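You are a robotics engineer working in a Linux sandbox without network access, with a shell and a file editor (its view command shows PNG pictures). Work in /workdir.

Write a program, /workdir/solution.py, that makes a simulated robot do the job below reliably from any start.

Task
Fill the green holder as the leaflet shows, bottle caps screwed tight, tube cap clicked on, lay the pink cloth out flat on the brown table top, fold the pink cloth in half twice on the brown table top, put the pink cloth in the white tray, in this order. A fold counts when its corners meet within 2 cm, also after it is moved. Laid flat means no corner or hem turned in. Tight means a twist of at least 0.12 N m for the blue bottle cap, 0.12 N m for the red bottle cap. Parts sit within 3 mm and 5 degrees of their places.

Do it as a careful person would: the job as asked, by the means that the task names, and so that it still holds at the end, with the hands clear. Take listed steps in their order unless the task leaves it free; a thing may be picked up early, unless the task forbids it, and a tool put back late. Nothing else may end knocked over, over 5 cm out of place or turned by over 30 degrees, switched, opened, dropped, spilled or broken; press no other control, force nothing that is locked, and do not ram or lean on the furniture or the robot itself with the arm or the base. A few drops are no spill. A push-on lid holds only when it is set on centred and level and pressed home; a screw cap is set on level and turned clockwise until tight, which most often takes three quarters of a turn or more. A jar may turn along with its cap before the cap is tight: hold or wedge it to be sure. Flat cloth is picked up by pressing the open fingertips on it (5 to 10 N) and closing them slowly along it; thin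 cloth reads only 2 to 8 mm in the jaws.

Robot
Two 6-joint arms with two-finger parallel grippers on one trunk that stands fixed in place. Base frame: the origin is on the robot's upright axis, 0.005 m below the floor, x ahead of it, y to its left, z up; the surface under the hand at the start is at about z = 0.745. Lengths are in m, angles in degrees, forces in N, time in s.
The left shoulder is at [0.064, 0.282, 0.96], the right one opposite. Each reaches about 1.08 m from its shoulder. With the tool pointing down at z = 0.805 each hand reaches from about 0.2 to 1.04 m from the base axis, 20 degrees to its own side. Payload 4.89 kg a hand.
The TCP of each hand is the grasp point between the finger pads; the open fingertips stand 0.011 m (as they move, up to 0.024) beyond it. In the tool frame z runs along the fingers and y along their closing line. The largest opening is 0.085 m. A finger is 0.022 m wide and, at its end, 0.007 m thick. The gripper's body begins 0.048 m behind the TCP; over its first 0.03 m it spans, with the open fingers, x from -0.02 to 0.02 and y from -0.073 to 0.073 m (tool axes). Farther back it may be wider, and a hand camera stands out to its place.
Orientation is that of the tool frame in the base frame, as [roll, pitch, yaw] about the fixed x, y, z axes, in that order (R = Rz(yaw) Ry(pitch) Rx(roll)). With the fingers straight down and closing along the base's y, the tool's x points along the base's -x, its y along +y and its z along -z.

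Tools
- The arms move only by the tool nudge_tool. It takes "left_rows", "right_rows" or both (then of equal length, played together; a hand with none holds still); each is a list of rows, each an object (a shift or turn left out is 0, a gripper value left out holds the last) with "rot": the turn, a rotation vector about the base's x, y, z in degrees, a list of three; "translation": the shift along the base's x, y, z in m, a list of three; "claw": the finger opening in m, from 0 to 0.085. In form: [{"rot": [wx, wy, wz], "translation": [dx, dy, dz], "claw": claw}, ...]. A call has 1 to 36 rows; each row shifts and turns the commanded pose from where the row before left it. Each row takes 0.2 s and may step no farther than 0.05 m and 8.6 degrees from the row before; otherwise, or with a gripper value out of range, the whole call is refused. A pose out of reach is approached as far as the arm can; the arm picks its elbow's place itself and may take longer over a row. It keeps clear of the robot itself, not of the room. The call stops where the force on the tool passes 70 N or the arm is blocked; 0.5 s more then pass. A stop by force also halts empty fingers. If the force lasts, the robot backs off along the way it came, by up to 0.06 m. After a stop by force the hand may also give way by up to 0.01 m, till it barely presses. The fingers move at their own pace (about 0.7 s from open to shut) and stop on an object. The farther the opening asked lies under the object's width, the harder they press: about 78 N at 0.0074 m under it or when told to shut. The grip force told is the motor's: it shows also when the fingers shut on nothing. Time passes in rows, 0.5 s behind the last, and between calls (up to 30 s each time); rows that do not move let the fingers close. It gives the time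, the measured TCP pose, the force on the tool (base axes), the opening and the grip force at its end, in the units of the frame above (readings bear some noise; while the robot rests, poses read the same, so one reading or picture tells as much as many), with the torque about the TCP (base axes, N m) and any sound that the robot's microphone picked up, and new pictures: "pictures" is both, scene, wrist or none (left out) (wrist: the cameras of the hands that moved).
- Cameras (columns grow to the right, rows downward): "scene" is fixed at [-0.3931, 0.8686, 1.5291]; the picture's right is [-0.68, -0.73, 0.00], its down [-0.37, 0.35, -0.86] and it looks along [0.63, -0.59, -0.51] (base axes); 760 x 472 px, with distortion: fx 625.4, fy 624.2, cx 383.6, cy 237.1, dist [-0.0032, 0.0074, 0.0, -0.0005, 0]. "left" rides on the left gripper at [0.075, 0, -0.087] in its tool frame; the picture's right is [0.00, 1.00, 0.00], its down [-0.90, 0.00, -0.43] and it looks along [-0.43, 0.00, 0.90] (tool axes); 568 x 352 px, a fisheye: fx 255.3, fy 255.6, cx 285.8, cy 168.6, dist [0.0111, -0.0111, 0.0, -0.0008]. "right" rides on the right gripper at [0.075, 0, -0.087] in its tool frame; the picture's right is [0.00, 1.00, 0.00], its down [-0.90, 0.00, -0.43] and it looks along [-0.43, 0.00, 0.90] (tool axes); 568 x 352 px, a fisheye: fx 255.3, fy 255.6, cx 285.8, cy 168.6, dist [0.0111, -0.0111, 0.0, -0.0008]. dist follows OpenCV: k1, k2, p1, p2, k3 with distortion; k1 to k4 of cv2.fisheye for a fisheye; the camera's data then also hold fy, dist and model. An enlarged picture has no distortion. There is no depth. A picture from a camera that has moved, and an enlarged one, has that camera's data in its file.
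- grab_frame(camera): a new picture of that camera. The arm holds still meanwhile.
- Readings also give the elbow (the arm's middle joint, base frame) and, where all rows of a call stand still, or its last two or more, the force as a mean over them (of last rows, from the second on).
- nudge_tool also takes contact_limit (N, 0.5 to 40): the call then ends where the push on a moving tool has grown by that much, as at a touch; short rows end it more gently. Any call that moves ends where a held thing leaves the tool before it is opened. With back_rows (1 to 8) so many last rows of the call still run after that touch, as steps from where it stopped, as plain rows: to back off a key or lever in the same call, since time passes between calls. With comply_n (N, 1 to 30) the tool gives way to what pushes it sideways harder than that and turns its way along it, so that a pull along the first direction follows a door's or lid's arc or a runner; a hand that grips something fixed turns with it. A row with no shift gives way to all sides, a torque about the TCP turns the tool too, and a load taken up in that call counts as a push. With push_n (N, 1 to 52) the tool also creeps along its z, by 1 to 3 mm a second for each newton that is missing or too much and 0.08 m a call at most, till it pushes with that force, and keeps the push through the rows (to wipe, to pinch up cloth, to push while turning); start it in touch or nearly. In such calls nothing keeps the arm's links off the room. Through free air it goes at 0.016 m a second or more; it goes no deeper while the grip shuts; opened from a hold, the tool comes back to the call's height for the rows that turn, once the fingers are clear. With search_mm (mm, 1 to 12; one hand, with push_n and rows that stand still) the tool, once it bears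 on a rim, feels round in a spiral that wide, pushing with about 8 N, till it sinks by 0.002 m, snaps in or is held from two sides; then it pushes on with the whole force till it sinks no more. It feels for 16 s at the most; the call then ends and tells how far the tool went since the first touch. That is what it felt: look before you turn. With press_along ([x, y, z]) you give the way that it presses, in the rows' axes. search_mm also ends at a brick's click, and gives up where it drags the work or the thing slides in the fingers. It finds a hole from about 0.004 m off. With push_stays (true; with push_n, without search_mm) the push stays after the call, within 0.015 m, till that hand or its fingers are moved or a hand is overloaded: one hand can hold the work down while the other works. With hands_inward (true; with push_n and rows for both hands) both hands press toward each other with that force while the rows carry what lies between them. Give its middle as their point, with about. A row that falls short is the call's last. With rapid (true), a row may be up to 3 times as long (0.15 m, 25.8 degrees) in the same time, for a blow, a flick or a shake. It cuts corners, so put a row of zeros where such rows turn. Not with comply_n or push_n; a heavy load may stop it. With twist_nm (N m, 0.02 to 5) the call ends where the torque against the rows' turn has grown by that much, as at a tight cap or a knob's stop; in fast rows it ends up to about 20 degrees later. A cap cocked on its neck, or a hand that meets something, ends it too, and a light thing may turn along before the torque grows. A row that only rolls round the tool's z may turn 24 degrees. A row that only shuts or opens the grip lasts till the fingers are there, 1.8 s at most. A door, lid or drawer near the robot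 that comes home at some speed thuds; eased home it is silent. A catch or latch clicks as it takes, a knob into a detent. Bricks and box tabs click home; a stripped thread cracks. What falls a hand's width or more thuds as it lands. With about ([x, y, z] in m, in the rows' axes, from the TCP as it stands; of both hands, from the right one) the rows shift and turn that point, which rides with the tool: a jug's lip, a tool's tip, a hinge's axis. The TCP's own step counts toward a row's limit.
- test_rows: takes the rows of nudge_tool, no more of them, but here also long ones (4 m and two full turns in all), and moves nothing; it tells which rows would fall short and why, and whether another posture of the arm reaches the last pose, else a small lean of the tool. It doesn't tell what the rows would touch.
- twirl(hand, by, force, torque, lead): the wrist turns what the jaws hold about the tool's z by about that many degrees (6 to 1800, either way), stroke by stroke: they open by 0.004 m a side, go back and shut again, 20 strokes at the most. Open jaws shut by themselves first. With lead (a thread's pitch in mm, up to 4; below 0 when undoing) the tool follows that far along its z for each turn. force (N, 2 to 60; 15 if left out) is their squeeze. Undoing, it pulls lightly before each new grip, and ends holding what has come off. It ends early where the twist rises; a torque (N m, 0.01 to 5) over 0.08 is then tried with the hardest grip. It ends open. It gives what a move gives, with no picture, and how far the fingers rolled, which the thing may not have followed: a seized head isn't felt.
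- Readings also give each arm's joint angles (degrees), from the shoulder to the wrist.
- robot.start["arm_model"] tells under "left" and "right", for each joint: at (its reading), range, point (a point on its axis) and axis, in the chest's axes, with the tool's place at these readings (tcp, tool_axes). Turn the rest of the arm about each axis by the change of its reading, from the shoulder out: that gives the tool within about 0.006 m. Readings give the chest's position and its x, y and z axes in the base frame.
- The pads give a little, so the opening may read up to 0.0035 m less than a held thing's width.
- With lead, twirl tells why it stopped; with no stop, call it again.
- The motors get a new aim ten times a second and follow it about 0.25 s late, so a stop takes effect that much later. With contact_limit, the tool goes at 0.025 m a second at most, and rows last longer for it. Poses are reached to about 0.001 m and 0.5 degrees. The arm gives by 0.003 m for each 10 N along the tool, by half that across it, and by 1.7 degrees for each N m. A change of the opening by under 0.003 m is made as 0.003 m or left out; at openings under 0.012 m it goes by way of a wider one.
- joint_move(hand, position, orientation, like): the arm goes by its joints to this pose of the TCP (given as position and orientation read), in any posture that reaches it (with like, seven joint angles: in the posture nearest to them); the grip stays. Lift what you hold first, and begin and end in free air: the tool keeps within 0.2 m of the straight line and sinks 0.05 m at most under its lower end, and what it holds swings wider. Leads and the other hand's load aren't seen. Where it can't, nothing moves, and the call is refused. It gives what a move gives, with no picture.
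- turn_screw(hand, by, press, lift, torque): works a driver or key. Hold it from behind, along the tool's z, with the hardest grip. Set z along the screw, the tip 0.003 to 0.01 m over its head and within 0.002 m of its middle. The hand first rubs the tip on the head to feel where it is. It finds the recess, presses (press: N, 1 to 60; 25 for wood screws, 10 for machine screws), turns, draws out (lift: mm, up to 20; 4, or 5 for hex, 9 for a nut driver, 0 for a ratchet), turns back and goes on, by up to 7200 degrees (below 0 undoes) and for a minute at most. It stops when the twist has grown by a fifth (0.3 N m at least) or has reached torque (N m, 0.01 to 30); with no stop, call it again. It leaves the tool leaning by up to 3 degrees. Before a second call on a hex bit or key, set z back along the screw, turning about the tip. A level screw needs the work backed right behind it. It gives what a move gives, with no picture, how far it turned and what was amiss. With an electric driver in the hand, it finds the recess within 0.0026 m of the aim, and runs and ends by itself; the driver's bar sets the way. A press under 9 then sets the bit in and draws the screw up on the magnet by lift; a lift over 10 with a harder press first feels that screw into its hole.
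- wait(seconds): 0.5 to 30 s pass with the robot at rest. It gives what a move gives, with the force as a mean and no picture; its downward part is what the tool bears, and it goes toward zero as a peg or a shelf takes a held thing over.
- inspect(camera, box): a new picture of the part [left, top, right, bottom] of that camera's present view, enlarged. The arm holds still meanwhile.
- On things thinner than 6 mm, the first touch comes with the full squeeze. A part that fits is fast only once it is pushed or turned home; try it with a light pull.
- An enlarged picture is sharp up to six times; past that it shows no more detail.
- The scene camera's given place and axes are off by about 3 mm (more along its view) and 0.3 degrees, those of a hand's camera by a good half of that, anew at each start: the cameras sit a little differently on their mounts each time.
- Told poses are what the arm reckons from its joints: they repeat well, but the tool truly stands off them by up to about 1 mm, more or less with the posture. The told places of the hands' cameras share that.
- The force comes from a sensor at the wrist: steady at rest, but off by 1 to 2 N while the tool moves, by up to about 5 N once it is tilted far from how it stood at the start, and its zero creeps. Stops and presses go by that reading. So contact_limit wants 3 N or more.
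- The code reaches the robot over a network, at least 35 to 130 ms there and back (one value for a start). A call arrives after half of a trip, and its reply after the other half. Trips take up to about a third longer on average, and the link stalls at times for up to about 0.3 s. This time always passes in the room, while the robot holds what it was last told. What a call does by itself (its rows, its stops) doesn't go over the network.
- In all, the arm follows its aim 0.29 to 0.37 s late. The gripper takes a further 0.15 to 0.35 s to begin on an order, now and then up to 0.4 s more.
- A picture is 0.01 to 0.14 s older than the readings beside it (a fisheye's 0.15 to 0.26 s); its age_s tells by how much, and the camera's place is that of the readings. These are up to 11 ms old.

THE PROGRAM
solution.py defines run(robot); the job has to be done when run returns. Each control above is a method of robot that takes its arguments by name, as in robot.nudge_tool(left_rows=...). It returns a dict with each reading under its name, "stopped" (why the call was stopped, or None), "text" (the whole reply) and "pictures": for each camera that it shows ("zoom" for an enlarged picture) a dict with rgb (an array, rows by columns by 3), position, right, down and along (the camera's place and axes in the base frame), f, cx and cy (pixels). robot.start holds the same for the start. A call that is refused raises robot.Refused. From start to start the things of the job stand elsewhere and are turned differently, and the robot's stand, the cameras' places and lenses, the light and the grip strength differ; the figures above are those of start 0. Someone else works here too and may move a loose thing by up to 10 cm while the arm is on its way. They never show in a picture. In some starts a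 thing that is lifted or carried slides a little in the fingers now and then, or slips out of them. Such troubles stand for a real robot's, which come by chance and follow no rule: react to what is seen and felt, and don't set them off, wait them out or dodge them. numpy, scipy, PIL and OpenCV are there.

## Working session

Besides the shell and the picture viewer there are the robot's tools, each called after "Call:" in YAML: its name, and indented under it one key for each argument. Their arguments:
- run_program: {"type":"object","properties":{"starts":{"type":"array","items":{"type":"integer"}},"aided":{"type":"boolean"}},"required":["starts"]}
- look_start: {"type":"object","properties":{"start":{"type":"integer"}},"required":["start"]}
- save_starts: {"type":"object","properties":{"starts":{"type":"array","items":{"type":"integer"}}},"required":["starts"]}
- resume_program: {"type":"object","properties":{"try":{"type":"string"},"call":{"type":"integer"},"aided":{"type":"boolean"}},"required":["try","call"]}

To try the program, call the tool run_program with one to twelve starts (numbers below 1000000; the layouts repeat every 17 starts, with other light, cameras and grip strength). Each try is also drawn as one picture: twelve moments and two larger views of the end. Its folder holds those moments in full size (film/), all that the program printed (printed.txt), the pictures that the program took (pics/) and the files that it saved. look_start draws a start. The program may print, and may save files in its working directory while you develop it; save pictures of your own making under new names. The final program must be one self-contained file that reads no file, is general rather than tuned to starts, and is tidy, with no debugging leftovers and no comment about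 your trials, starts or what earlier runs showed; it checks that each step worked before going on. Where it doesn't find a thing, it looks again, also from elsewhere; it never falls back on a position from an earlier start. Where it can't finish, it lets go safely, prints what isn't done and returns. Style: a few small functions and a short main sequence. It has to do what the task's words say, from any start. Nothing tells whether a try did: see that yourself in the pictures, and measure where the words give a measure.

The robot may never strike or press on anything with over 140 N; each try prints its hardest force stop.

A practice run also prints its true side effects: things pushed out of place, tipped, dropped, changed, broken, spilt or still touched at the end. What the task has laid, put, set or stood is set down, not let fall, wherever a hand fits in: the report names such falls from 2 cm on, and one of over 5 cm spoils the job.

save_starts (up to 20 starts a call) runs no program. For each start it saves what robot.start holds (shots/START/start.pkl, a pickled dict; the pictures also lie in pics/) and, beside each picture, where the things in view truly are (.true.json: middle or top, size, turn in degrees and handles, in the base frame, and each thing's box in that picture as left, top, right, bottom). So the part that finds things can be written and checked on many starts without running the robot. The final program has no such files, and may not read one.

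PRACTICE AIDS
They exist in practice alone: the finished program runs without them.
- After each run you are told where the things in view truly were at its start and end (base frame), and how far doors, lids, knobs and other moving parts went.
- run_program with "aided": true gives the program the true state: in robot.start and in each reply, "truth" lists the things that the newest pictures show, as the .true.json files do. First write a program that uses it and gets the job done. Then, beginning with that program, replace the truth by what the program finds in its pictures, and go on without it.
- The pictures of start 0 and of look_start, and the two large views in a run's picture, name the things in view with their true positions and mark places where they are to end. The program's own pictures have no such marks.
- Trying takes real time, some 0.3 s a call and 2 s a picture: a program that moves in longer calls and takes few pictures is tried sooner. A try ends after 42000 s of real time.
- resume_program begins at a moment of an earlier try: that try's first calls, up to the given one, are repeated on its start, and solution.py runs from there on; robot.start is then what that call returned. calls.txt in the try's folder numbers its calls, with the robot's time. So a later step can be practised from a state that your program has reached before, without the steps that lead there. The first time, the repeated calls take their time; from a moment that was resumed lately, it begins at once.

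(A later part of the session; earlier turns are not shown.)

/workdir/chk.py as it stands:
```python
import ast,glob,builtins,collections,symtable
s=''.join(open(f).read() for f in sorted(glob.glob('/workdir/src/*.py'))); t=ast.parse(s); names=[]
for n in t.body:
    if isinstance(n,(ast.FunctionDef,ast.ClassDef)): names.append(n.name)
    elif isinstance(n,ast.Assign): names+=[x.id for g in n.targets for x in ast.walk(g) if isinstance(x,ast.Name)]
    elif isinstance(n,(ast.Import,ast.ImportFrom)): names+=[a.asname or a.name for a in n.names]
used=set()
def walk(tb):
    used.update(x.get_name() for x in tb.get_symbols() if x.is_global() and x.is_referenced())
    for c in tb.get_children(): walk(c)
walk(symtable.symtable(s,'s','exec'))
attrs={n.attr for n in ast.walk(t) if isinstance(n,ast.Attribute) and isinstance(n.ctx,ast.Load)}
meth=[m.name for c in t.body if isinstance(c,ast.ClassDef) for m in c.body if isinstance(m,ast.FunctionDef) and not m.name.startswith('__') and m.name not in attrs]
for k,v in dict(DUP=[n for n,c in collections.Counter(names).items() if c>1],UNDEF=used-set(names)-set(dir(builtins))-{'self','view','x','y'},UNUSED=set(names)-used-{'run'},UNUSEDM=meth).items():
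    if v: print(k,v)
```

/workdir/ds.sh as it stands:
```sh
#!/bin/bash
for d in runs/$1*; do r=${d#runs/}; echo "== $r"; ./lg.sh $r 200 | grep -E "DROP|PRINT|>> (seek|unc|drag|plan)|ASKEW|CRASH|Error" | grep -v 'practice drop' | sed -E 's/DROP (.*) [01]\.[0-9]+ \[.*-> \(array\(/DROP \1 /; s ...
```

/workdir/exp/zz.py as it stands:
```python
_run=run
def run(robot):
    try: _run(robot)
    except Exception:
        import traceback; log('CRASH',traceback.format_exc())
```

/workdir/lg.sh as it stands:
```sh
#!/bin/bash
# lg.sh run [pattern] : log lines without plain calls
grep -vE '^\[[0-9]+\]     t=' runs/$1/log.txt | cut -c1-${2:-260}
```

```bash
cd /workdir; ./ds.sh 106 | cut -c1-900
```

```text
== 106_start177

  [56] DROP anti-static bottle [-0.021,  0.368,  0.067]), 5) ; [61] ASIDE ; 
  [100] DROP blue cap [0.048, 0.413, 0.013]), 90) ; [105] ASIDE ; [111] PRINT the hand was stopped on its way: stopped in row 14 (left hand): the held thing left the tool; the commanded pose is no ; [116] ASIDE ; 
  [150] DROP red cap [-0.013,  0.368,  0.015]), 0) ; [175] PRINT the red cap did not sit right ; 
  [202] DROP brush [0.05 , 0.342, 0.008]), 90) ; [207] ASIDE ; [224] PRINT the hand was stopped on its way: stopped in row 5 (left hand): the held thing left the tool; the commanded pose is now ; 
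  [307] DROP blower [0.005, 0.263, 0.047]), 0) ; [335] PRINT the blower did not sit right ; 
== 106_start180

  [46] DROP anti-static bottle [-0.009,  0.434,  0.019]), 89) ; [55] ASIDE ; [55] >> drag_free ; [58] PRINT the hand has no room to take the anti-static bottle ; [101] PRINT the hand was stopped on its way: stopped in row 8 (left hand): the held thing left the tool; the commanded pose is now ; [106] ASIDE ; [137] PRINT the hand was stopped on its way: stopped in row 6 (left hand): the held thing left the tool; the commanded pose is now ; 
  [169] DROP tube [0.007, 0.319, 0.012]), 90) ; [174] ASIDE ; [174] >> drag_free ; [177] PRINT the hand has no room to take the tube ; [180] ASIDE ; [180] >> drag_free ; [183] PRINT the hand has no room to take the tube ; [186] ASIDE ; [186] >> drag_free ; [189] PRINT the hand has no room to take the tube ; [192] ASIDE ; [192] >> drag_free ; [195] PRINT the hand has no room to take the tube ; [198] ASIDE ; [198] >> drag_free ; [201] PRINT the hand has no room to take the tube ; [204] ASIDE ; [204] >> drag_free ; [207] PRINT the hand has no room to take the tube ; [210] ASIDE ; [210] >> drag_free ; [213] PRINT the hand has no room to take the tube ; [216] ASIDE ; [216] >> drag_free ; [219] PRINT the hand has no room to take the tube ; [222] ASIDE ; [222] >> drag_free ; [225] PRINT the hand has no room to take the tube ; [228] ASIDE ; [228] >> drag_free ; [231] PRINT the hand has no room t
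== 106_start182

  [46] DROP anti-static bottle [-0.007,  0.368,  0.044]), 3) ; [51] ASIDE ; [62] ASIDE ; 
  [114] DROP red cap [0.009, 0.382, 0.012]), 90) ; [119] ASIDE ; [130] ASIDE ; 
  [182] DROP tube [0.068, 0.353, 0.011]), 90) ; [187] ASIDE ; [187] >> drag_free ; [190] PRINT the hand has no room to take the tube ; [193] ASIDE ; [228] PRINT the hand was stopped on its way: stopped in row 14 (left hand): the held thing left the tool; the commanded pose is no ; [235] ASIDE ; 
  [244] DROP tube cap [-0.212,  0.406,  0.012]), 90) ; [247] ASIDE ; [253] PRINT the hand was stopped on its way: stopped in row 4 (left hand): the held thing left the tool; the commanded pose is now ; [258] ASIDE ; [269] ASIDE ; 
  [304] DROP block [0.034, 0.215, 0.02 ]), 90) ; 
== 106_start184

  [32] DROP cleaner bottle [-0.024,  0.412,  0.067]), 6) ; [37] ASIDE ; 
  [93] DROP blue cap [-0.029,  0.413,  0.038]), 0) ; [114] >> seek ; [120] ASKEW blue cap v 33 [0.7864 0.424  0.7655] [787.9, 427.4, 770.5] [-0.106, 0.147, 0.983] 0.82 ; [120] ASIDE ; 
  [154] DROP red cap [-0.009,  0.369,  0.015]), 16) ; [177] PRINT the hand was stopped on its way: stopped in row 24 (left hand): the force on the tool passed its limit at 74 N (the re ; [182] ASIDE ; [193] ASIDE ; [204] ASIDE ; [215] ASIDE ; [226] ASIDE ; [237] ASIDE ; [248] ASIDE ; [259] ASIDE ; [270] ASIDE ; [281] ASIDE ; [291] PRINT FAILED the red cap is not in its place ; 
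```

```bash
cd /workdir && awk -F'[][]' '$2>=154 && $2<=194' runs/106_start184/log.txt | sed -E 's/ w=[0-9]+//; s/T\[[^]]*\]//' | cut -c1-270
```

```text
[154] DROP red cap 1.0 [-0.012  0.367  0.105] -> (array([-0.009,  0.369,  0.015]), 16)
[154] PRINT Trying again: practice drop
[155]     t=339.6 nudge  l:[0.8075, 0.385, 0.9062] [179.9, -0.2, -84.3] F[-0.9, 0.2, -0.9]  w0.0409 g0.0 
[156]     t=343.3 nudge  l:[0.8686, 0.3864, 0.9092] [179.9, -8.0, 180.0] F[-1.4, 0.1, -0.4]  w0.0851 g0.0 
[157]   SCENE v 40 block:0.21 blower:0.74 tube:0.21 brush:0.47L red ca:1.00 tube c:0.57
[158]     t=344.9 nudge  l:[0.8737, 0.3875, 0.9084] [-179.7, -8.7, -180.0] F[-0.7, -0.1, -0.4]  w0.0851 g0.0 
[159]   SCENE v 41 block:0.17 blower:0.59 tube:0.17 brush:0.37L red ca:1.00 tube c:0.45
[159] PLAN red cap [811.6, 387.8, 745.5] z[0.0, 0.0, 1.0] yaw11.3 w0.023 o0.041 take [811.6, 387.8, 773.9] z[0.0, 0.0, -1.0] yaw-168.7 0.0066 put [761.5, 380.8, 839.9] z[0.0, 0.0, -1.0] yaw-84.2 0.0080 0.5s
[160]     t=347.7 nudge  l:[0.8117, 0.388, 0.8018] [-180.0, 0.0, -168.9] F[-0.5, 0.1, -0.2]  w0.0409 g0.1 
[161]   FIT red cap v 42 0.79 d [2.5 0.4 0. ] [ 0.   0.  -1.3]
[162]     t=348.7 nudge  l:[0.8141, 0.3881, 0.8019] [-180.0, 0.0, -169.9] F[-0.5, -0.1, -0.1]  w0.0409 g0.0 
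[163]     t=350.9 nudge {'contact_limit': 5} l:[0.814, 0.3881, 0.7743] [-180.0, 0.0, -169.9] F[-0.4, 0.2, 0.1]  w0.0409 g0.0 
[164]     t=352.8 nudge  l:[0.814, 0.3881, 0.7743] [-180.0, 0.0, -169.9] F[-0.5, -0.3, 0.3]  w0.0229 g24.6 
[165]     t=357.0 nudge  l:[0.7622, 0.3804, 0.8675] [179.9, -0.1, -84.2] F[0.1, 0.2, 0.0]  w0.0229 g24.6 
[166]     t=359.2 nudge {'contact_limit': 6} l:[0.7619, 0.3805, 0.8585] [179.9, -0.1, -84.3] F[-1.0, -0.1, 1.4]  w0.0229 g24.1 ["stopped in row 8 (left hand): the force on the tool changed by as much as was asked; the commanded pose now lies on the row's line, as far al
[167]     t=364.0 nudge {'push_n': 10, 'search_mm': 4, 'press_along': [0, 0, -1]} l:[0.7633, 0.3812, 0.8465] [179.8, 0.3, -83.7] F[-0.4, 0.0, 0.8]  w0.0223 g22.8 ['the left tool went since the first touch: [0.001, 0.0007, -0.012]', 'stopped in row 3 (left hand): it sank
[167] SEAT red cap [1.7 0.7 6.2] F [-0.4  0.   0.8]
[168]     t=430.3 twirl {'hand': 'left', 'by': 1200, 'force': 15, 'torque': 0.2, 'lead': 3.0} l:[0.7628, 0.3816, 0.8424] [-179.4, 0.0, 36.0] F[-0.4, 0.1, -0.3]  w0.034 g0.1 ['fingers rolled: 1140.0', 'strokes: 7']
[169]     t=431.9 nudge  l:[0.7628, 0.3816, 0.8424] [-179.4, 0.0, 36.0] F[-1.1, 0.4, -0.2]  w0.0311 g0.0 
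[170]     t=433.6 nudge  l:[0.7629, 0.3809, 0.8683] [-179.4, 0.0, 36.0] F[-0.3, 0.0, -0.9]  w0.0311 g0.1 
[171]     t=436.5 nudge  l:[0.7617, 0.3809, 0.8856] [-179.6, -0.1, 96.1] F[-0.6, 0.2, 0.5]  w0.0 g48.5 
[172]     t=440.4 nudge {'contact_limit': 4} l:[0.7619, 0.381, 0.8593] [-179.7, -0.1, 96.1] F[-0.6, 0.2, 1.1]  w0.0 g53.7 ["stopped in row 17 (left hand): the force on the tool changed by as much as was asked; the commanded pose now lies on the row's line, as far along 
[172] TOP 0.7
[173]     t=446.4 nudge  l:[0.7635, 0.3811, 0.8903] [179.3, 0.6, -83.8] F[-1.0, 0.4, 0.6]  w0.0409 g0.1 
[174]     t=449.3 nudge {'contact_limit': 5} l:[0.7637, 0.3811, 0.846] [-180.0, 0.3, -83.8] F[-0.4, 0.1, 0.5]  w0.0409 g0.1 
[175]     t=468.0 twirl {'hand': 'left', 'by': -1000, 'force': 15, 'lead': -3.0} l:[0.761, 0.3813, 0.8536] [-179.9, 0.4, -23.2] F[-0.6, -0.4, -0.7]  w0.0223 g63.6 ['fingers rolled: -240.0', 'strokes: 2', 'stopped: it has come off its thread and is still held']
[176]     t=469.6 nudge  l:[0.761, 0.3813, 0.8535] [-179.9, 0.4, -23.2] F[-0.7, 0.1, -0.7]  w0.0223 g22.1 
[177]     t=475.6 nudge  l:[0.8228, 0.3903, 0.834] [180.0, 1.8, -170.4] F[-1.8, 0.3, 5.9]  w0.022 g22.5 ['stops so far: 1, the hardest at 74 N', 'stopped in row 24 (left hand): the force on the tool passed its limit at 74 N (the readings are from after the stop); the co
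[177] PRINT Trying again: the hand was stopped on its way: stopped in row 24 (left hand): the force on the tool passed its limit at 74 N (the readings are from after the stop); the commanded pose is now the measured one
[178]     t=477.1 nudge  l:[0.822, 0.3899, 0.8744] [179.9, 1.9, -170.4] F[-0.3, 0.0, -0.5]  w0.0275 g0.0 ['stops so far: 1, the hardest at 74 N']
[179]     t=478.9 nudge  l:[0.8847, 0.3905, 0.9081] [-180.0, -8.6, -179.9] F[-1.6, -0.3, -0.7]  w0.0848 g0.0 ['stops so far: 1, the hardest at 74 N']
[180]   SCENE v 43 block:0.13 blower:0.48 tube:0.13 brush:0.30L red ca:0.82L tube c:0.36
[181]     t=480.9 nudge  l:[0.9052, 0.4798, 0.9132] [179.9, -4.2, -179.9] F[-0.5, -0.5, -0.2]  w0.0848 g0.0 ['stops so far: 1, the hardest at 74 N']
[182]   SCENE v 44 block:0.11 blower:0.38 tube:0.11 brush:0.24L red ca:0.90L tube c:0.29
[182] >> plan_aside
[182] PLAN red cap [849.6, 468.4, 756.7] z[0.4, 0.917, 0.0] yaw156.4 w0.023 o0.041 take [858.1, 487.9, 772.4] z[-0.2, -0.458, -0.866] yaw66.4 0.0103 put [682.5, 493.3, 766.7] z[-0.75, -0.433, -0.5] yaw-150.0 0.0094 0.5s
[183]     t=486.2 nudge  l:[0.8631, 0.5009, 0.7981] [-180.0, 29.9, 66.4] F[0.3, -2.0, -1.4]  w0.0409 g0.0 ['stops so far: 1, the hardest at 74 N']
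[184]   FIT red cap v 45 1.00 d [ 0.6 -0.1  0. ] [-0.  -0.  -0.2]
[185]     t=487.3 nudge  l:[0.8641, 0.5015, 0.7981] [-180.0, 29.9, 66.4] F[0.6, -1.6, -0.9]  w0.0409 g0.0 ['stops so far: 1, the hardest at 74 N']
[186]     t=489.2 nudge {'contact_limit': 5} l:[0.8583, 0.4879, 0.7722] [179.6, 30.3, 66.2] F[0.4, -1.8, -0.9]  w0.0409 g0.1 ['stops so far: 1, the hardest at 74 N']
[187]     t=491.3 nudge  l:[0.8582, 0.4881, 0.7725] [179.6, 30.3, 66.7] F[0.6, -2.0, -0.8]  w0.0223 g24.7 ['stops so far: 1, the hardest at 74 N']
[188]     t=496.9 nudge  l:[0.6829, 0.4924, 0.7895] [179.3, -59.2, -149.5] F[-2.4, -2.7, 5.7]  w0.022 g25.5 ['stops so far: 1, the hardest at 74 N']
[189]     t=498.1 nudge {'contact_limit': 4} l:[0.6826, 0.4922, 0.7883] [179.0, -59.3, -149.1] F[-1.6, -1.9, -0.3]  w0.022 g24.8 ['stops so far: 1, the hardest at 74 N', "stopped in row 3 (left hand): the force on the tool changed by as much as was asked; the commanded 
[190]     t=499.6 nudge  l:[0.6828, 0.4923, 0.7882] [179.1, -59.8, -149.3] F[-1.2, -2.3, -1.7]  w0.0304 g0.1 ['stops so far: 1, the hardest at 74 N']
[191]     t=501.3 nudge  l:[0.7048, 0.505, 0.8029] [179.1, -59.8, -149.3] F[-1.1, -2.1, -2.3]  w0.0304 g0.1 ['stops so far: 1, the hardest at 74 N']
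[192]     t=504.4 nudge  l:[0.7301, 0.4855, 0.9091] [180.0, -8.4, 179.7] F[-1.3, -0.7, -0.5]  w0.0851 g0.0 ['stops so far: 1, the hardest at 74 N']
[193]   SCENE v 46 block:0.08 blower:0.30 tube:0.09 brush:0.68L red ca:0.90L tube c:0.89
[193] >> plan_aside
[193] PLAN red cap [685.1, 494.9, 756.7] z[-0.865, -0.502, 0.0] yaw-59.9 w0.023 o0.041 take [659.6, 480.1, 770.8] z[0.612, 0.355, -0.707] yaw30.1 0.0141 put [654.8, 485.5, 774.9] z[0.707, -0.0, -0.707] yaw180.0 0.0110 1.0s
[194]     t=511.5 nudge  l:[0.6434, 0.4711, 0.7882] [179.9, -45.2, 30.1] F[-0.8, 2.4, 0.6]  w0.0412 g0.1 ['stops so far: 1, the hardest at 74 N']
```

```bash
cd /workdir && awk -F'[][]' '$2>=169 && $2<=190' runs/106_start180/log.txt | sed -E 's/ w=[0-9]+//; s/T\[[^]]*\]//' | cut -c1-230
```

```text
[169] DROP tube 1.0 [-0.01   0.303  0.073] -> (array([0.007, 0.319, 0.012]), 90)
[169] PRINT Trying again: practice drop
[170]     t=430.1 nudge  l:[0.7781, 0.2188, 0.8748] [179.9, -15.1, 102.3] F[0.7, 0.5, -0.5]  w0.0396 g0.1 
[171]     t=433.2 nudge  l:[0.8395, 0.2226, 0.8988] [179.9, -8.8, 180.0] F[0.7, 2.2, -0.1]  w0.0852 g0.1 
[172]   SCENE v 37 block:0.05 blower:0.27 tube:0.86L tube c:0.80
[173]     t=435.0 nudge  l:[0.8552, 0.2386, 0.8994] [180.0, -8.1, 179.9] F[0.3, 1.3, -0.5]  w0.0852 g0.0 
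[174]   SCENE v 38 block:0.04 blower:0.22 tube:0.87L tube c:0.64
[174] >> plan_aside
[174] >> drag_free
[175]     t=441.5 nudge  l:[0.7948, 0.2444, 0.8019] [180.0, -0.4, 177.3] F[0.6, 1.6, -0.4]  w0.0 g59.1 
[176]     t=444.0 nudge {'contact_limit': 3} l:[0.7949, 0.2444, 0.7822] [180.0, -0.4, 177.3] F[1.3, 0.1, 0.2]  w0.0 g59.8 ["stopped in row 9 (left hand): the force on the tool changed by as much as was asked; the commanded pose no
[177]     t=448.9 nudge {'push_n': 3, 'press_along': [0, 0, -1]} l:[0.7929, 0.2043, 0.7832] [179.9, -0.4, 177.3] F[0.6, 2.5, 4.0]  w0.0 g59.5 
[177] PRINT Trying again: the hand has no room to take the tube
[178]     t=450.4 nudge  l:[0.793, 0.2042, 0.8215] [180.0, -0.1, 177.3] F[1.0, 1.0, -0.2]  w0.006 g0.1 
[179]     t=452.1 nudge  l:[0.8559, 0.238, 0.8991] [180.0, -8.7, 179.9] F[0.5, 1.6, -0.1]  w0.0852 g0.0 
[180]   SCENE v 39 block:0.03 blower:0.17 tube:0.86L tube c:0.51
[180] >> plan_aside
[180] >> drag_free
[181]     t=459.4 nudge  l:[0.7934, 0.2387, 0.8022] [179.9, 0.2, 177.3] F[0.7, 1.1, -0.6]  w0.0 g55.2 
[182]     t=461.9 nudge {'contact_limit': 3} l:[0.7936, 0.2386, 0.782] [179.9, 0.2, 177.3] F[-0.3, 1.6, 0.1]  w0.0 g55.1 ["stopped in row 9 (left hand): the force on the tool changed by as much as was asked; the commanded pose now
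[183]     t=466.9 nudge {'push_n': 3, 'press_along': [0, 0, -1]} l:[0.7909, 0.1999, 0.7832] [179.7, 0.2, 177.3] F[-0.5, 3.9, 4.3]  w0.0 g55.7 
[183] PRINT Trying again: the hand has no room to take the tube
[184]     t=468.4 nudge  l:[0.7905, 0.1989, 0.8215] [-179.8, 0.4, 177.3] F[0.5, 0.9, 0.1]  w0.006 g0.1 
[185]     t=470.1 nudge  l:[0.8551, 0.2331, 0.8991] [179.9, -8.7, -179.9] F[0.9, 1.7, -0.2]  w0.0852 g0.1 
[186]   SCENE v 40 block:0.03 blower:0.14 tube:0.86L tube c:0.41
[186] >> plan_aside
[186] >> drag_free
[187]     t=476.6 nudge  l:[0.7927, 0.2332, 0.8025] [-179.9, -0.1, 177.4] F[0.6, 0.4, -0.2]  w0.0 g57.0 
[188]     t=479.2 nudge {'contact_limit': 3} l:[0.7928, 0.2331, 0.782] [-179.9, -0.1, 177.4] F[0.6, 1.4, 0.2]  w0.0 g56.5 ["stopped in row 9 (left hand): the force on the tool changed by as much as was asked; the commanded pose no
[189]     t=484.1 nudge {'push_n': 3, 'press_along': [0, 0, -1]} l:[0.7914, 0.1936, 0.7844] [180.0, 0.0, 177.4] F[1.1, 2.8, 6.3]  w0.0 g57.4 
[189] PRINT Trying again: the hand has no room to take the tube
[190]     t=485.6 nudge  l:[0.791, 0.1928, 0.8215] [-180.0, -0.1, 177.3] F[0.1, 0.9, -1.1]  w0.006 g0.1 
```

```bash
cd /workdir && wc -l src/*.py && cat b.sh
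```

```text
  234 src/10_motion.py
   99 src/20_vision.py
  144 src/30_fit.py
  267 src/40_scene.py
  426 src/50_kit.py
   97 src/60_cloth.py
  292 src/70_spread.py
  246 src/80_fold.py
   16 src/90_run.py
 1821 total
#!/bin/bash
cd /workdir; cat src/*.py exp/dbg.py "$@" exp/zz.py > solution.py; python3 -m py_compile solution.py; python3 chk.py; date
```

```bash
cd /workdir && cat src/10_motion.py src/90_run.py
```

```text
"""Fill the wiping-kit holder, then spread the pink cloth, fold it twice and lay it in the tray."""
import contextlib
import functools
import itertools
from dataclasses import dataclass

import cv2
import numpy as np
from scipy import ndimage
from scipy.optimize import least_squares, minimize
from scipy.spatial import ConvexHull, KDTree
from scipy.spatial.transform import Rotation

HANDS = ("left", "right")
X, Y, Z = np.eye(3)
DOWN = np.diag([-1.0, 1.0, -1.0])
OPEN = 0.085


class Trouble(Exception):
    """A step did not work out."""


# ---------------------------------------------------------------- geometry

def unit(v):
    v = np.asarray(v, float)
    return v / np.maximum(np.linalg.norm(v, axis=-1, keepdims=True), 1e-12)


def norm(v):
    return np.linalg.norm(v, axis=-1)


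def turn(axis, degrees):
    return Rotation.from_rotvec(unit(axis) * np.radians(degrees)).as_matrix()


def rotvec(matrix):
    return Rotation.from_matrix(matrix).as_rotvec(degrees=True)


def heading(v):
    return np.degrees(np.arctan2(v[1], v[0]))


def level(degrees):
    return np.array([np.cos(np.radians(degrees)), np.sin(np.radians(degrees)), 0.0])


def wrap(degrees, period=360):
    return (degrees + period / 2) % period - period / 2


def at_height(point, z):
    return np.array([point[0], point[1], z])


class Pose:
    """A rigid frame: position p and rotation matrix R."""

    def __init__(self, p=(0, 0, 0), R=None):
        self.p = np.array(p, float)
        self.R = np.eye(3) if R is None else np.array(R, float)

    def __matmul__(self, other):
        return Pose(self(other.p), self.R @ other.R)

    def __call__(self, points):
        return np.asarray(points, float) @ self.R.T + self.p

    def inv(self):
        return Pose(-self.p @ self.R, self.R.T)

    def shifted(self, by):
        return Pose(self.p + by, self.R)

    def varied(self, step):
        """Shifted by step[:3] and turned about its origin by the rotation vector step[3:]."""
        return Pose(self.p + step[:3], Rotation.from_rotvec(step[3:]).as_matrix() @ self.R)

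    def toward(self, other, share):
        spin = Rotation.from_matrix(other.R @ self.R.T).as_rotvec()
        return self.varied(np.r_[other.p - self.p, spin] * share)


def hand_down(point, camera_side, lean=0.0):
    """Fingers down at a point, the camera toward a heading; lean tips the wrist away from the camera."""
    return Pose(point, turn(Z, camera_side + 180) @ turn(Y, lean) @ DOWN)


# ---------------------------------------------------------------- arms

class Arm:
    """Closed-form reach and wrist roll of one arm, with the elbow up."""

    def __init__(self, model, chest):
        points, axes = np.array(model["point"]) + chest, np.array(model["axis"])
        gap = lambda a, b, axis: norm(np.cross(b - a, unit(axis)))
        self.base = at_height(points[0], points[1][2])
        self.longest = gap(points[1], points[3], axes[1]) + gap(points[3], points[4], axes[1])
        self.offset = (points[5] - self.base) @ unit(axes[1])
        self.wrist = gap(points[5], points[6], axes[6])
        self.flange = gap(points[5], model["tcp"] + chest, axes[5])
        self.table = None

    def wrist_links(self, p, along):
        """The axis of the middle wrist joint, and the three wrist joints' places up to the forearm's end."""
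        centre = p - self.flange * along
        out = centre - self.base
        across = level(heading(out) + 90 - np.degrees(np.arcsin(np.clip(self.offset / norm(out[:2]), -1, 1))))
        axis = np.cross(along, across)
        return axis, centre - np.cumsum([0 * Z, self.wrist * unit(axis), self.offset * across], axis=0)

    def wrist_points(self, pose):
        """Points all round the wrist's housings."""
        joints = self.wrist_links(pose.p, pose.R[:, 2])[1]
        line = np.linspace(joints[:-1], joints[1:], 5).reshape(-1, 1, 3)
        return (line + 0.062 * unit(list(itertools.product((-1, 0, 1), repeat=3)))).reshape(-1, 3)

    def roll(self, pose):
        back = -self.wrist_links(pose.p, pose.R[:, 2])[0]
        return np.degrees(np.arctan2(np.cross(back, pose.R[:, 0]) @ pose.R[:, 2], back @ pose.R[:, 0]))

    def reaches(self, pose):
        """Whether the pose is in reach, with the wrist short of the wall at the table's right end."""
        axis, joints = self.wrist_links(pose.p, pose.R[:, 2])
        if self.table and self.table.inv()(joints)[:, 1].min() < -0.515:
            return False
        return 0.2 < norm(joints[2] - self.base) < self.longest - 0.006 and norm(axis) > 0.35 and abs(self.roll(pose)) < 171

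    def within_reach(self, pose):
        """The pose, drawn toward the arm's base if it lies too far out."""
        for _ in range(3):
            excess = norm(self.wrist_links(pose.p, pose.R[:, 2])[1][2] - self.base) - self.longest + 0.004
            if excess > 0:
                pose = pose.shifted(unit(at_height(self.base - pose.p, 0)) * excess)
        return pose

    def between(self, start, end, share):
        """A pose on the way from start to end that keeps the wrist roll inside its range."""
        p = start.p + (end.p - start.p) * share
        along = unit(start.R[:, 2] * (1 - share) + end.R[:, 2] * share)
        roll = self.roll(start) * (1 - share) + self.roll(end) * share
        x = turn(along, roll) @ -unit(self.wrist_links(p, along)[0])
        return Pose(p, np.c_[x, np.cross(along, x), along])


def resample(paths, step, degrees):
    """Spread rows evenly over dense paths (one per hand), so that no row is longer than asked."""
    lengths = [[max(norm(b.p - a.p) / step, norm(rotvec(b.R @ a.R.T)) / degrees)
                for a, b in zip(path, path[1:])] for path in paths.values()]
    run = np.r_[0, np.cumsum(np.max(lengths, axis=0) + 1e-9)]
    marks = np.interp(np.linspace(0, run[-1], int(np.ceil(run[-1])) + 1), run, np.arange(len(run)))
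    index = np.minimum(marks.astype(int), len(run) - 2)
    return {hand: [path[i].toward(path[i + 1], mark - i) for i, mark in zip(index, marks)]
            for hand, path in paths.items()}


def rows_along(path):
    return [{"translation": (b.p - a.p).tolist(), "rot": rotvec(b.R @ a.R.T).tolist()} for a, b in zip(path, path[1:])]


class Rig:
    """The robot with its latest readings, and moves given as poses."""

    def __init__(self, robot):
        self.robot = robot
        self.reading = dict(robot.start)
        chest = np.array(robot.start["chest position"])
        self.arm = {hand: Arm(robot.start["arm_model"][hand], chest) for hand in HANDS}
        self.mount, self.browns, self.heard, self.strength = {hand: Pose() for hand in HANDS}, {}, "", 0.0

    def call(self, control, **arguments):
        reply = getattr(self.robot, control)(**arguments)
        self.reading.update(reply)
        self.heard += str(reply.get("heard", ""))
        self.strength = max(self.strength, *(self.reading[hand + "_grip_force"] for hand in HANDS))
        return reply

    def pose(self, hand):
        angles = self.reading[hand + "_orientation"]
        return Pose(self.reading[hand + "_position"], Rotation.from_euler("xyz", angles, degrees=True).as_matrix())

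    def width(self, hand):
        return self.reading[hand + "_gripper_width"]

    def rows(self, rows, **options):
        """Play rows for one or both hands; tells why they were stopped, or None."""
        for first in range(0, max(map(len, rows.values())), 36):
            part = {hand + "_rows": each[first:first + 36] for hand, each in rows.items()}
            reply = self.call("nudge_tool", **part, **options)
            if reply["stopped"] or "out of reach" in reply["text"]:
                return reply["stopped"] or "out of reach"
        return None

    def follow(self, paths, step=0.045, degrees=8.0, claw=None, rest=0, **options):
        """Run the hands together through dense lists of poses, from where they stand."""
        paths = resample({hand: [self.pose(hand)] + list(path) for hand, path in paths.items()}, step, degrees)
        rows = {hand: rows_along([start, *map(self.arm[hand].within_reach, way)]) + [{}] * rest
                for hand, (start, *way) in paths.items()}
        if claw is not None:
            for each in rows.values():
                each[0]["claw"] = float(min(claw, OPEN))
        return self.rows(rows, **options)

    def route(self, hand, *stops):
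        legs = zip((self.pose(hand),) + stops, stops)
        return [self.arm[hand].between(a, b, share) for a, b in legs for share in np.linspace(0, 1, 13)[1:]]

    def move(self, hand, *stops, **options):
        return self.follow({hand: self.route(hand, *stops)}, **options)

    def move_both(self, stops, **options):
        return self.follow({hand: self.route(hand, *each) for hand, each in stops.items()}, **options)

    def shift(self, hand, by, **options):
        return self.follow({hand: [self.pose(hand).shifted(by)]}, **options)

    def can_move(self, stops):
        """Whether the arms would get through the poses, with arms and hands clear of each other."""
        routes = {hand: self.route(hand, *each) for hand, each in stops.items()}
        pairs = zip(*(routes.get(hand, itertools.repeat(self.pose(hand))) for hand in HANDS))
        if min(hand_gap(left.inv() @ right) for left, right in pairs) < 0.006:
            return False
        skip = 4 if max(map(len, stops.values())) <= 12 else 6
        rows = {hand + "_rows": rows_along(([self.pose(hand)] + route)[::skip]) for hand, route in routes.items()}
        try:
            return "fall short" not in self.robot.test_rows(**rows)["text"]
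        except self.robot.Refused:
            return False

    def grip(self, hands, width, **options):
        return self.rows({hand: [{"claw": float(np.clip(width, 0, OPEN))}] for hand in hands}, **options)


# ---------------------------------------------------------------- the job

def run(robot):
    rig, scene = Rig(robot), None
    undone = ["fill the holder", "spread, fold and put away the cloth"]
    try:
        scene = find_scene(rig)
        for step in (fill_holder, fold_away):
            step(rig, scene)
            undone.pop(0)
    except (Trouble, robot.Refused) as trouble:
        print(f"Stopped, because {trouble}. Not done: {'; '.join(undone)}.")
    if scene:
        put_down(rig, scene)
```

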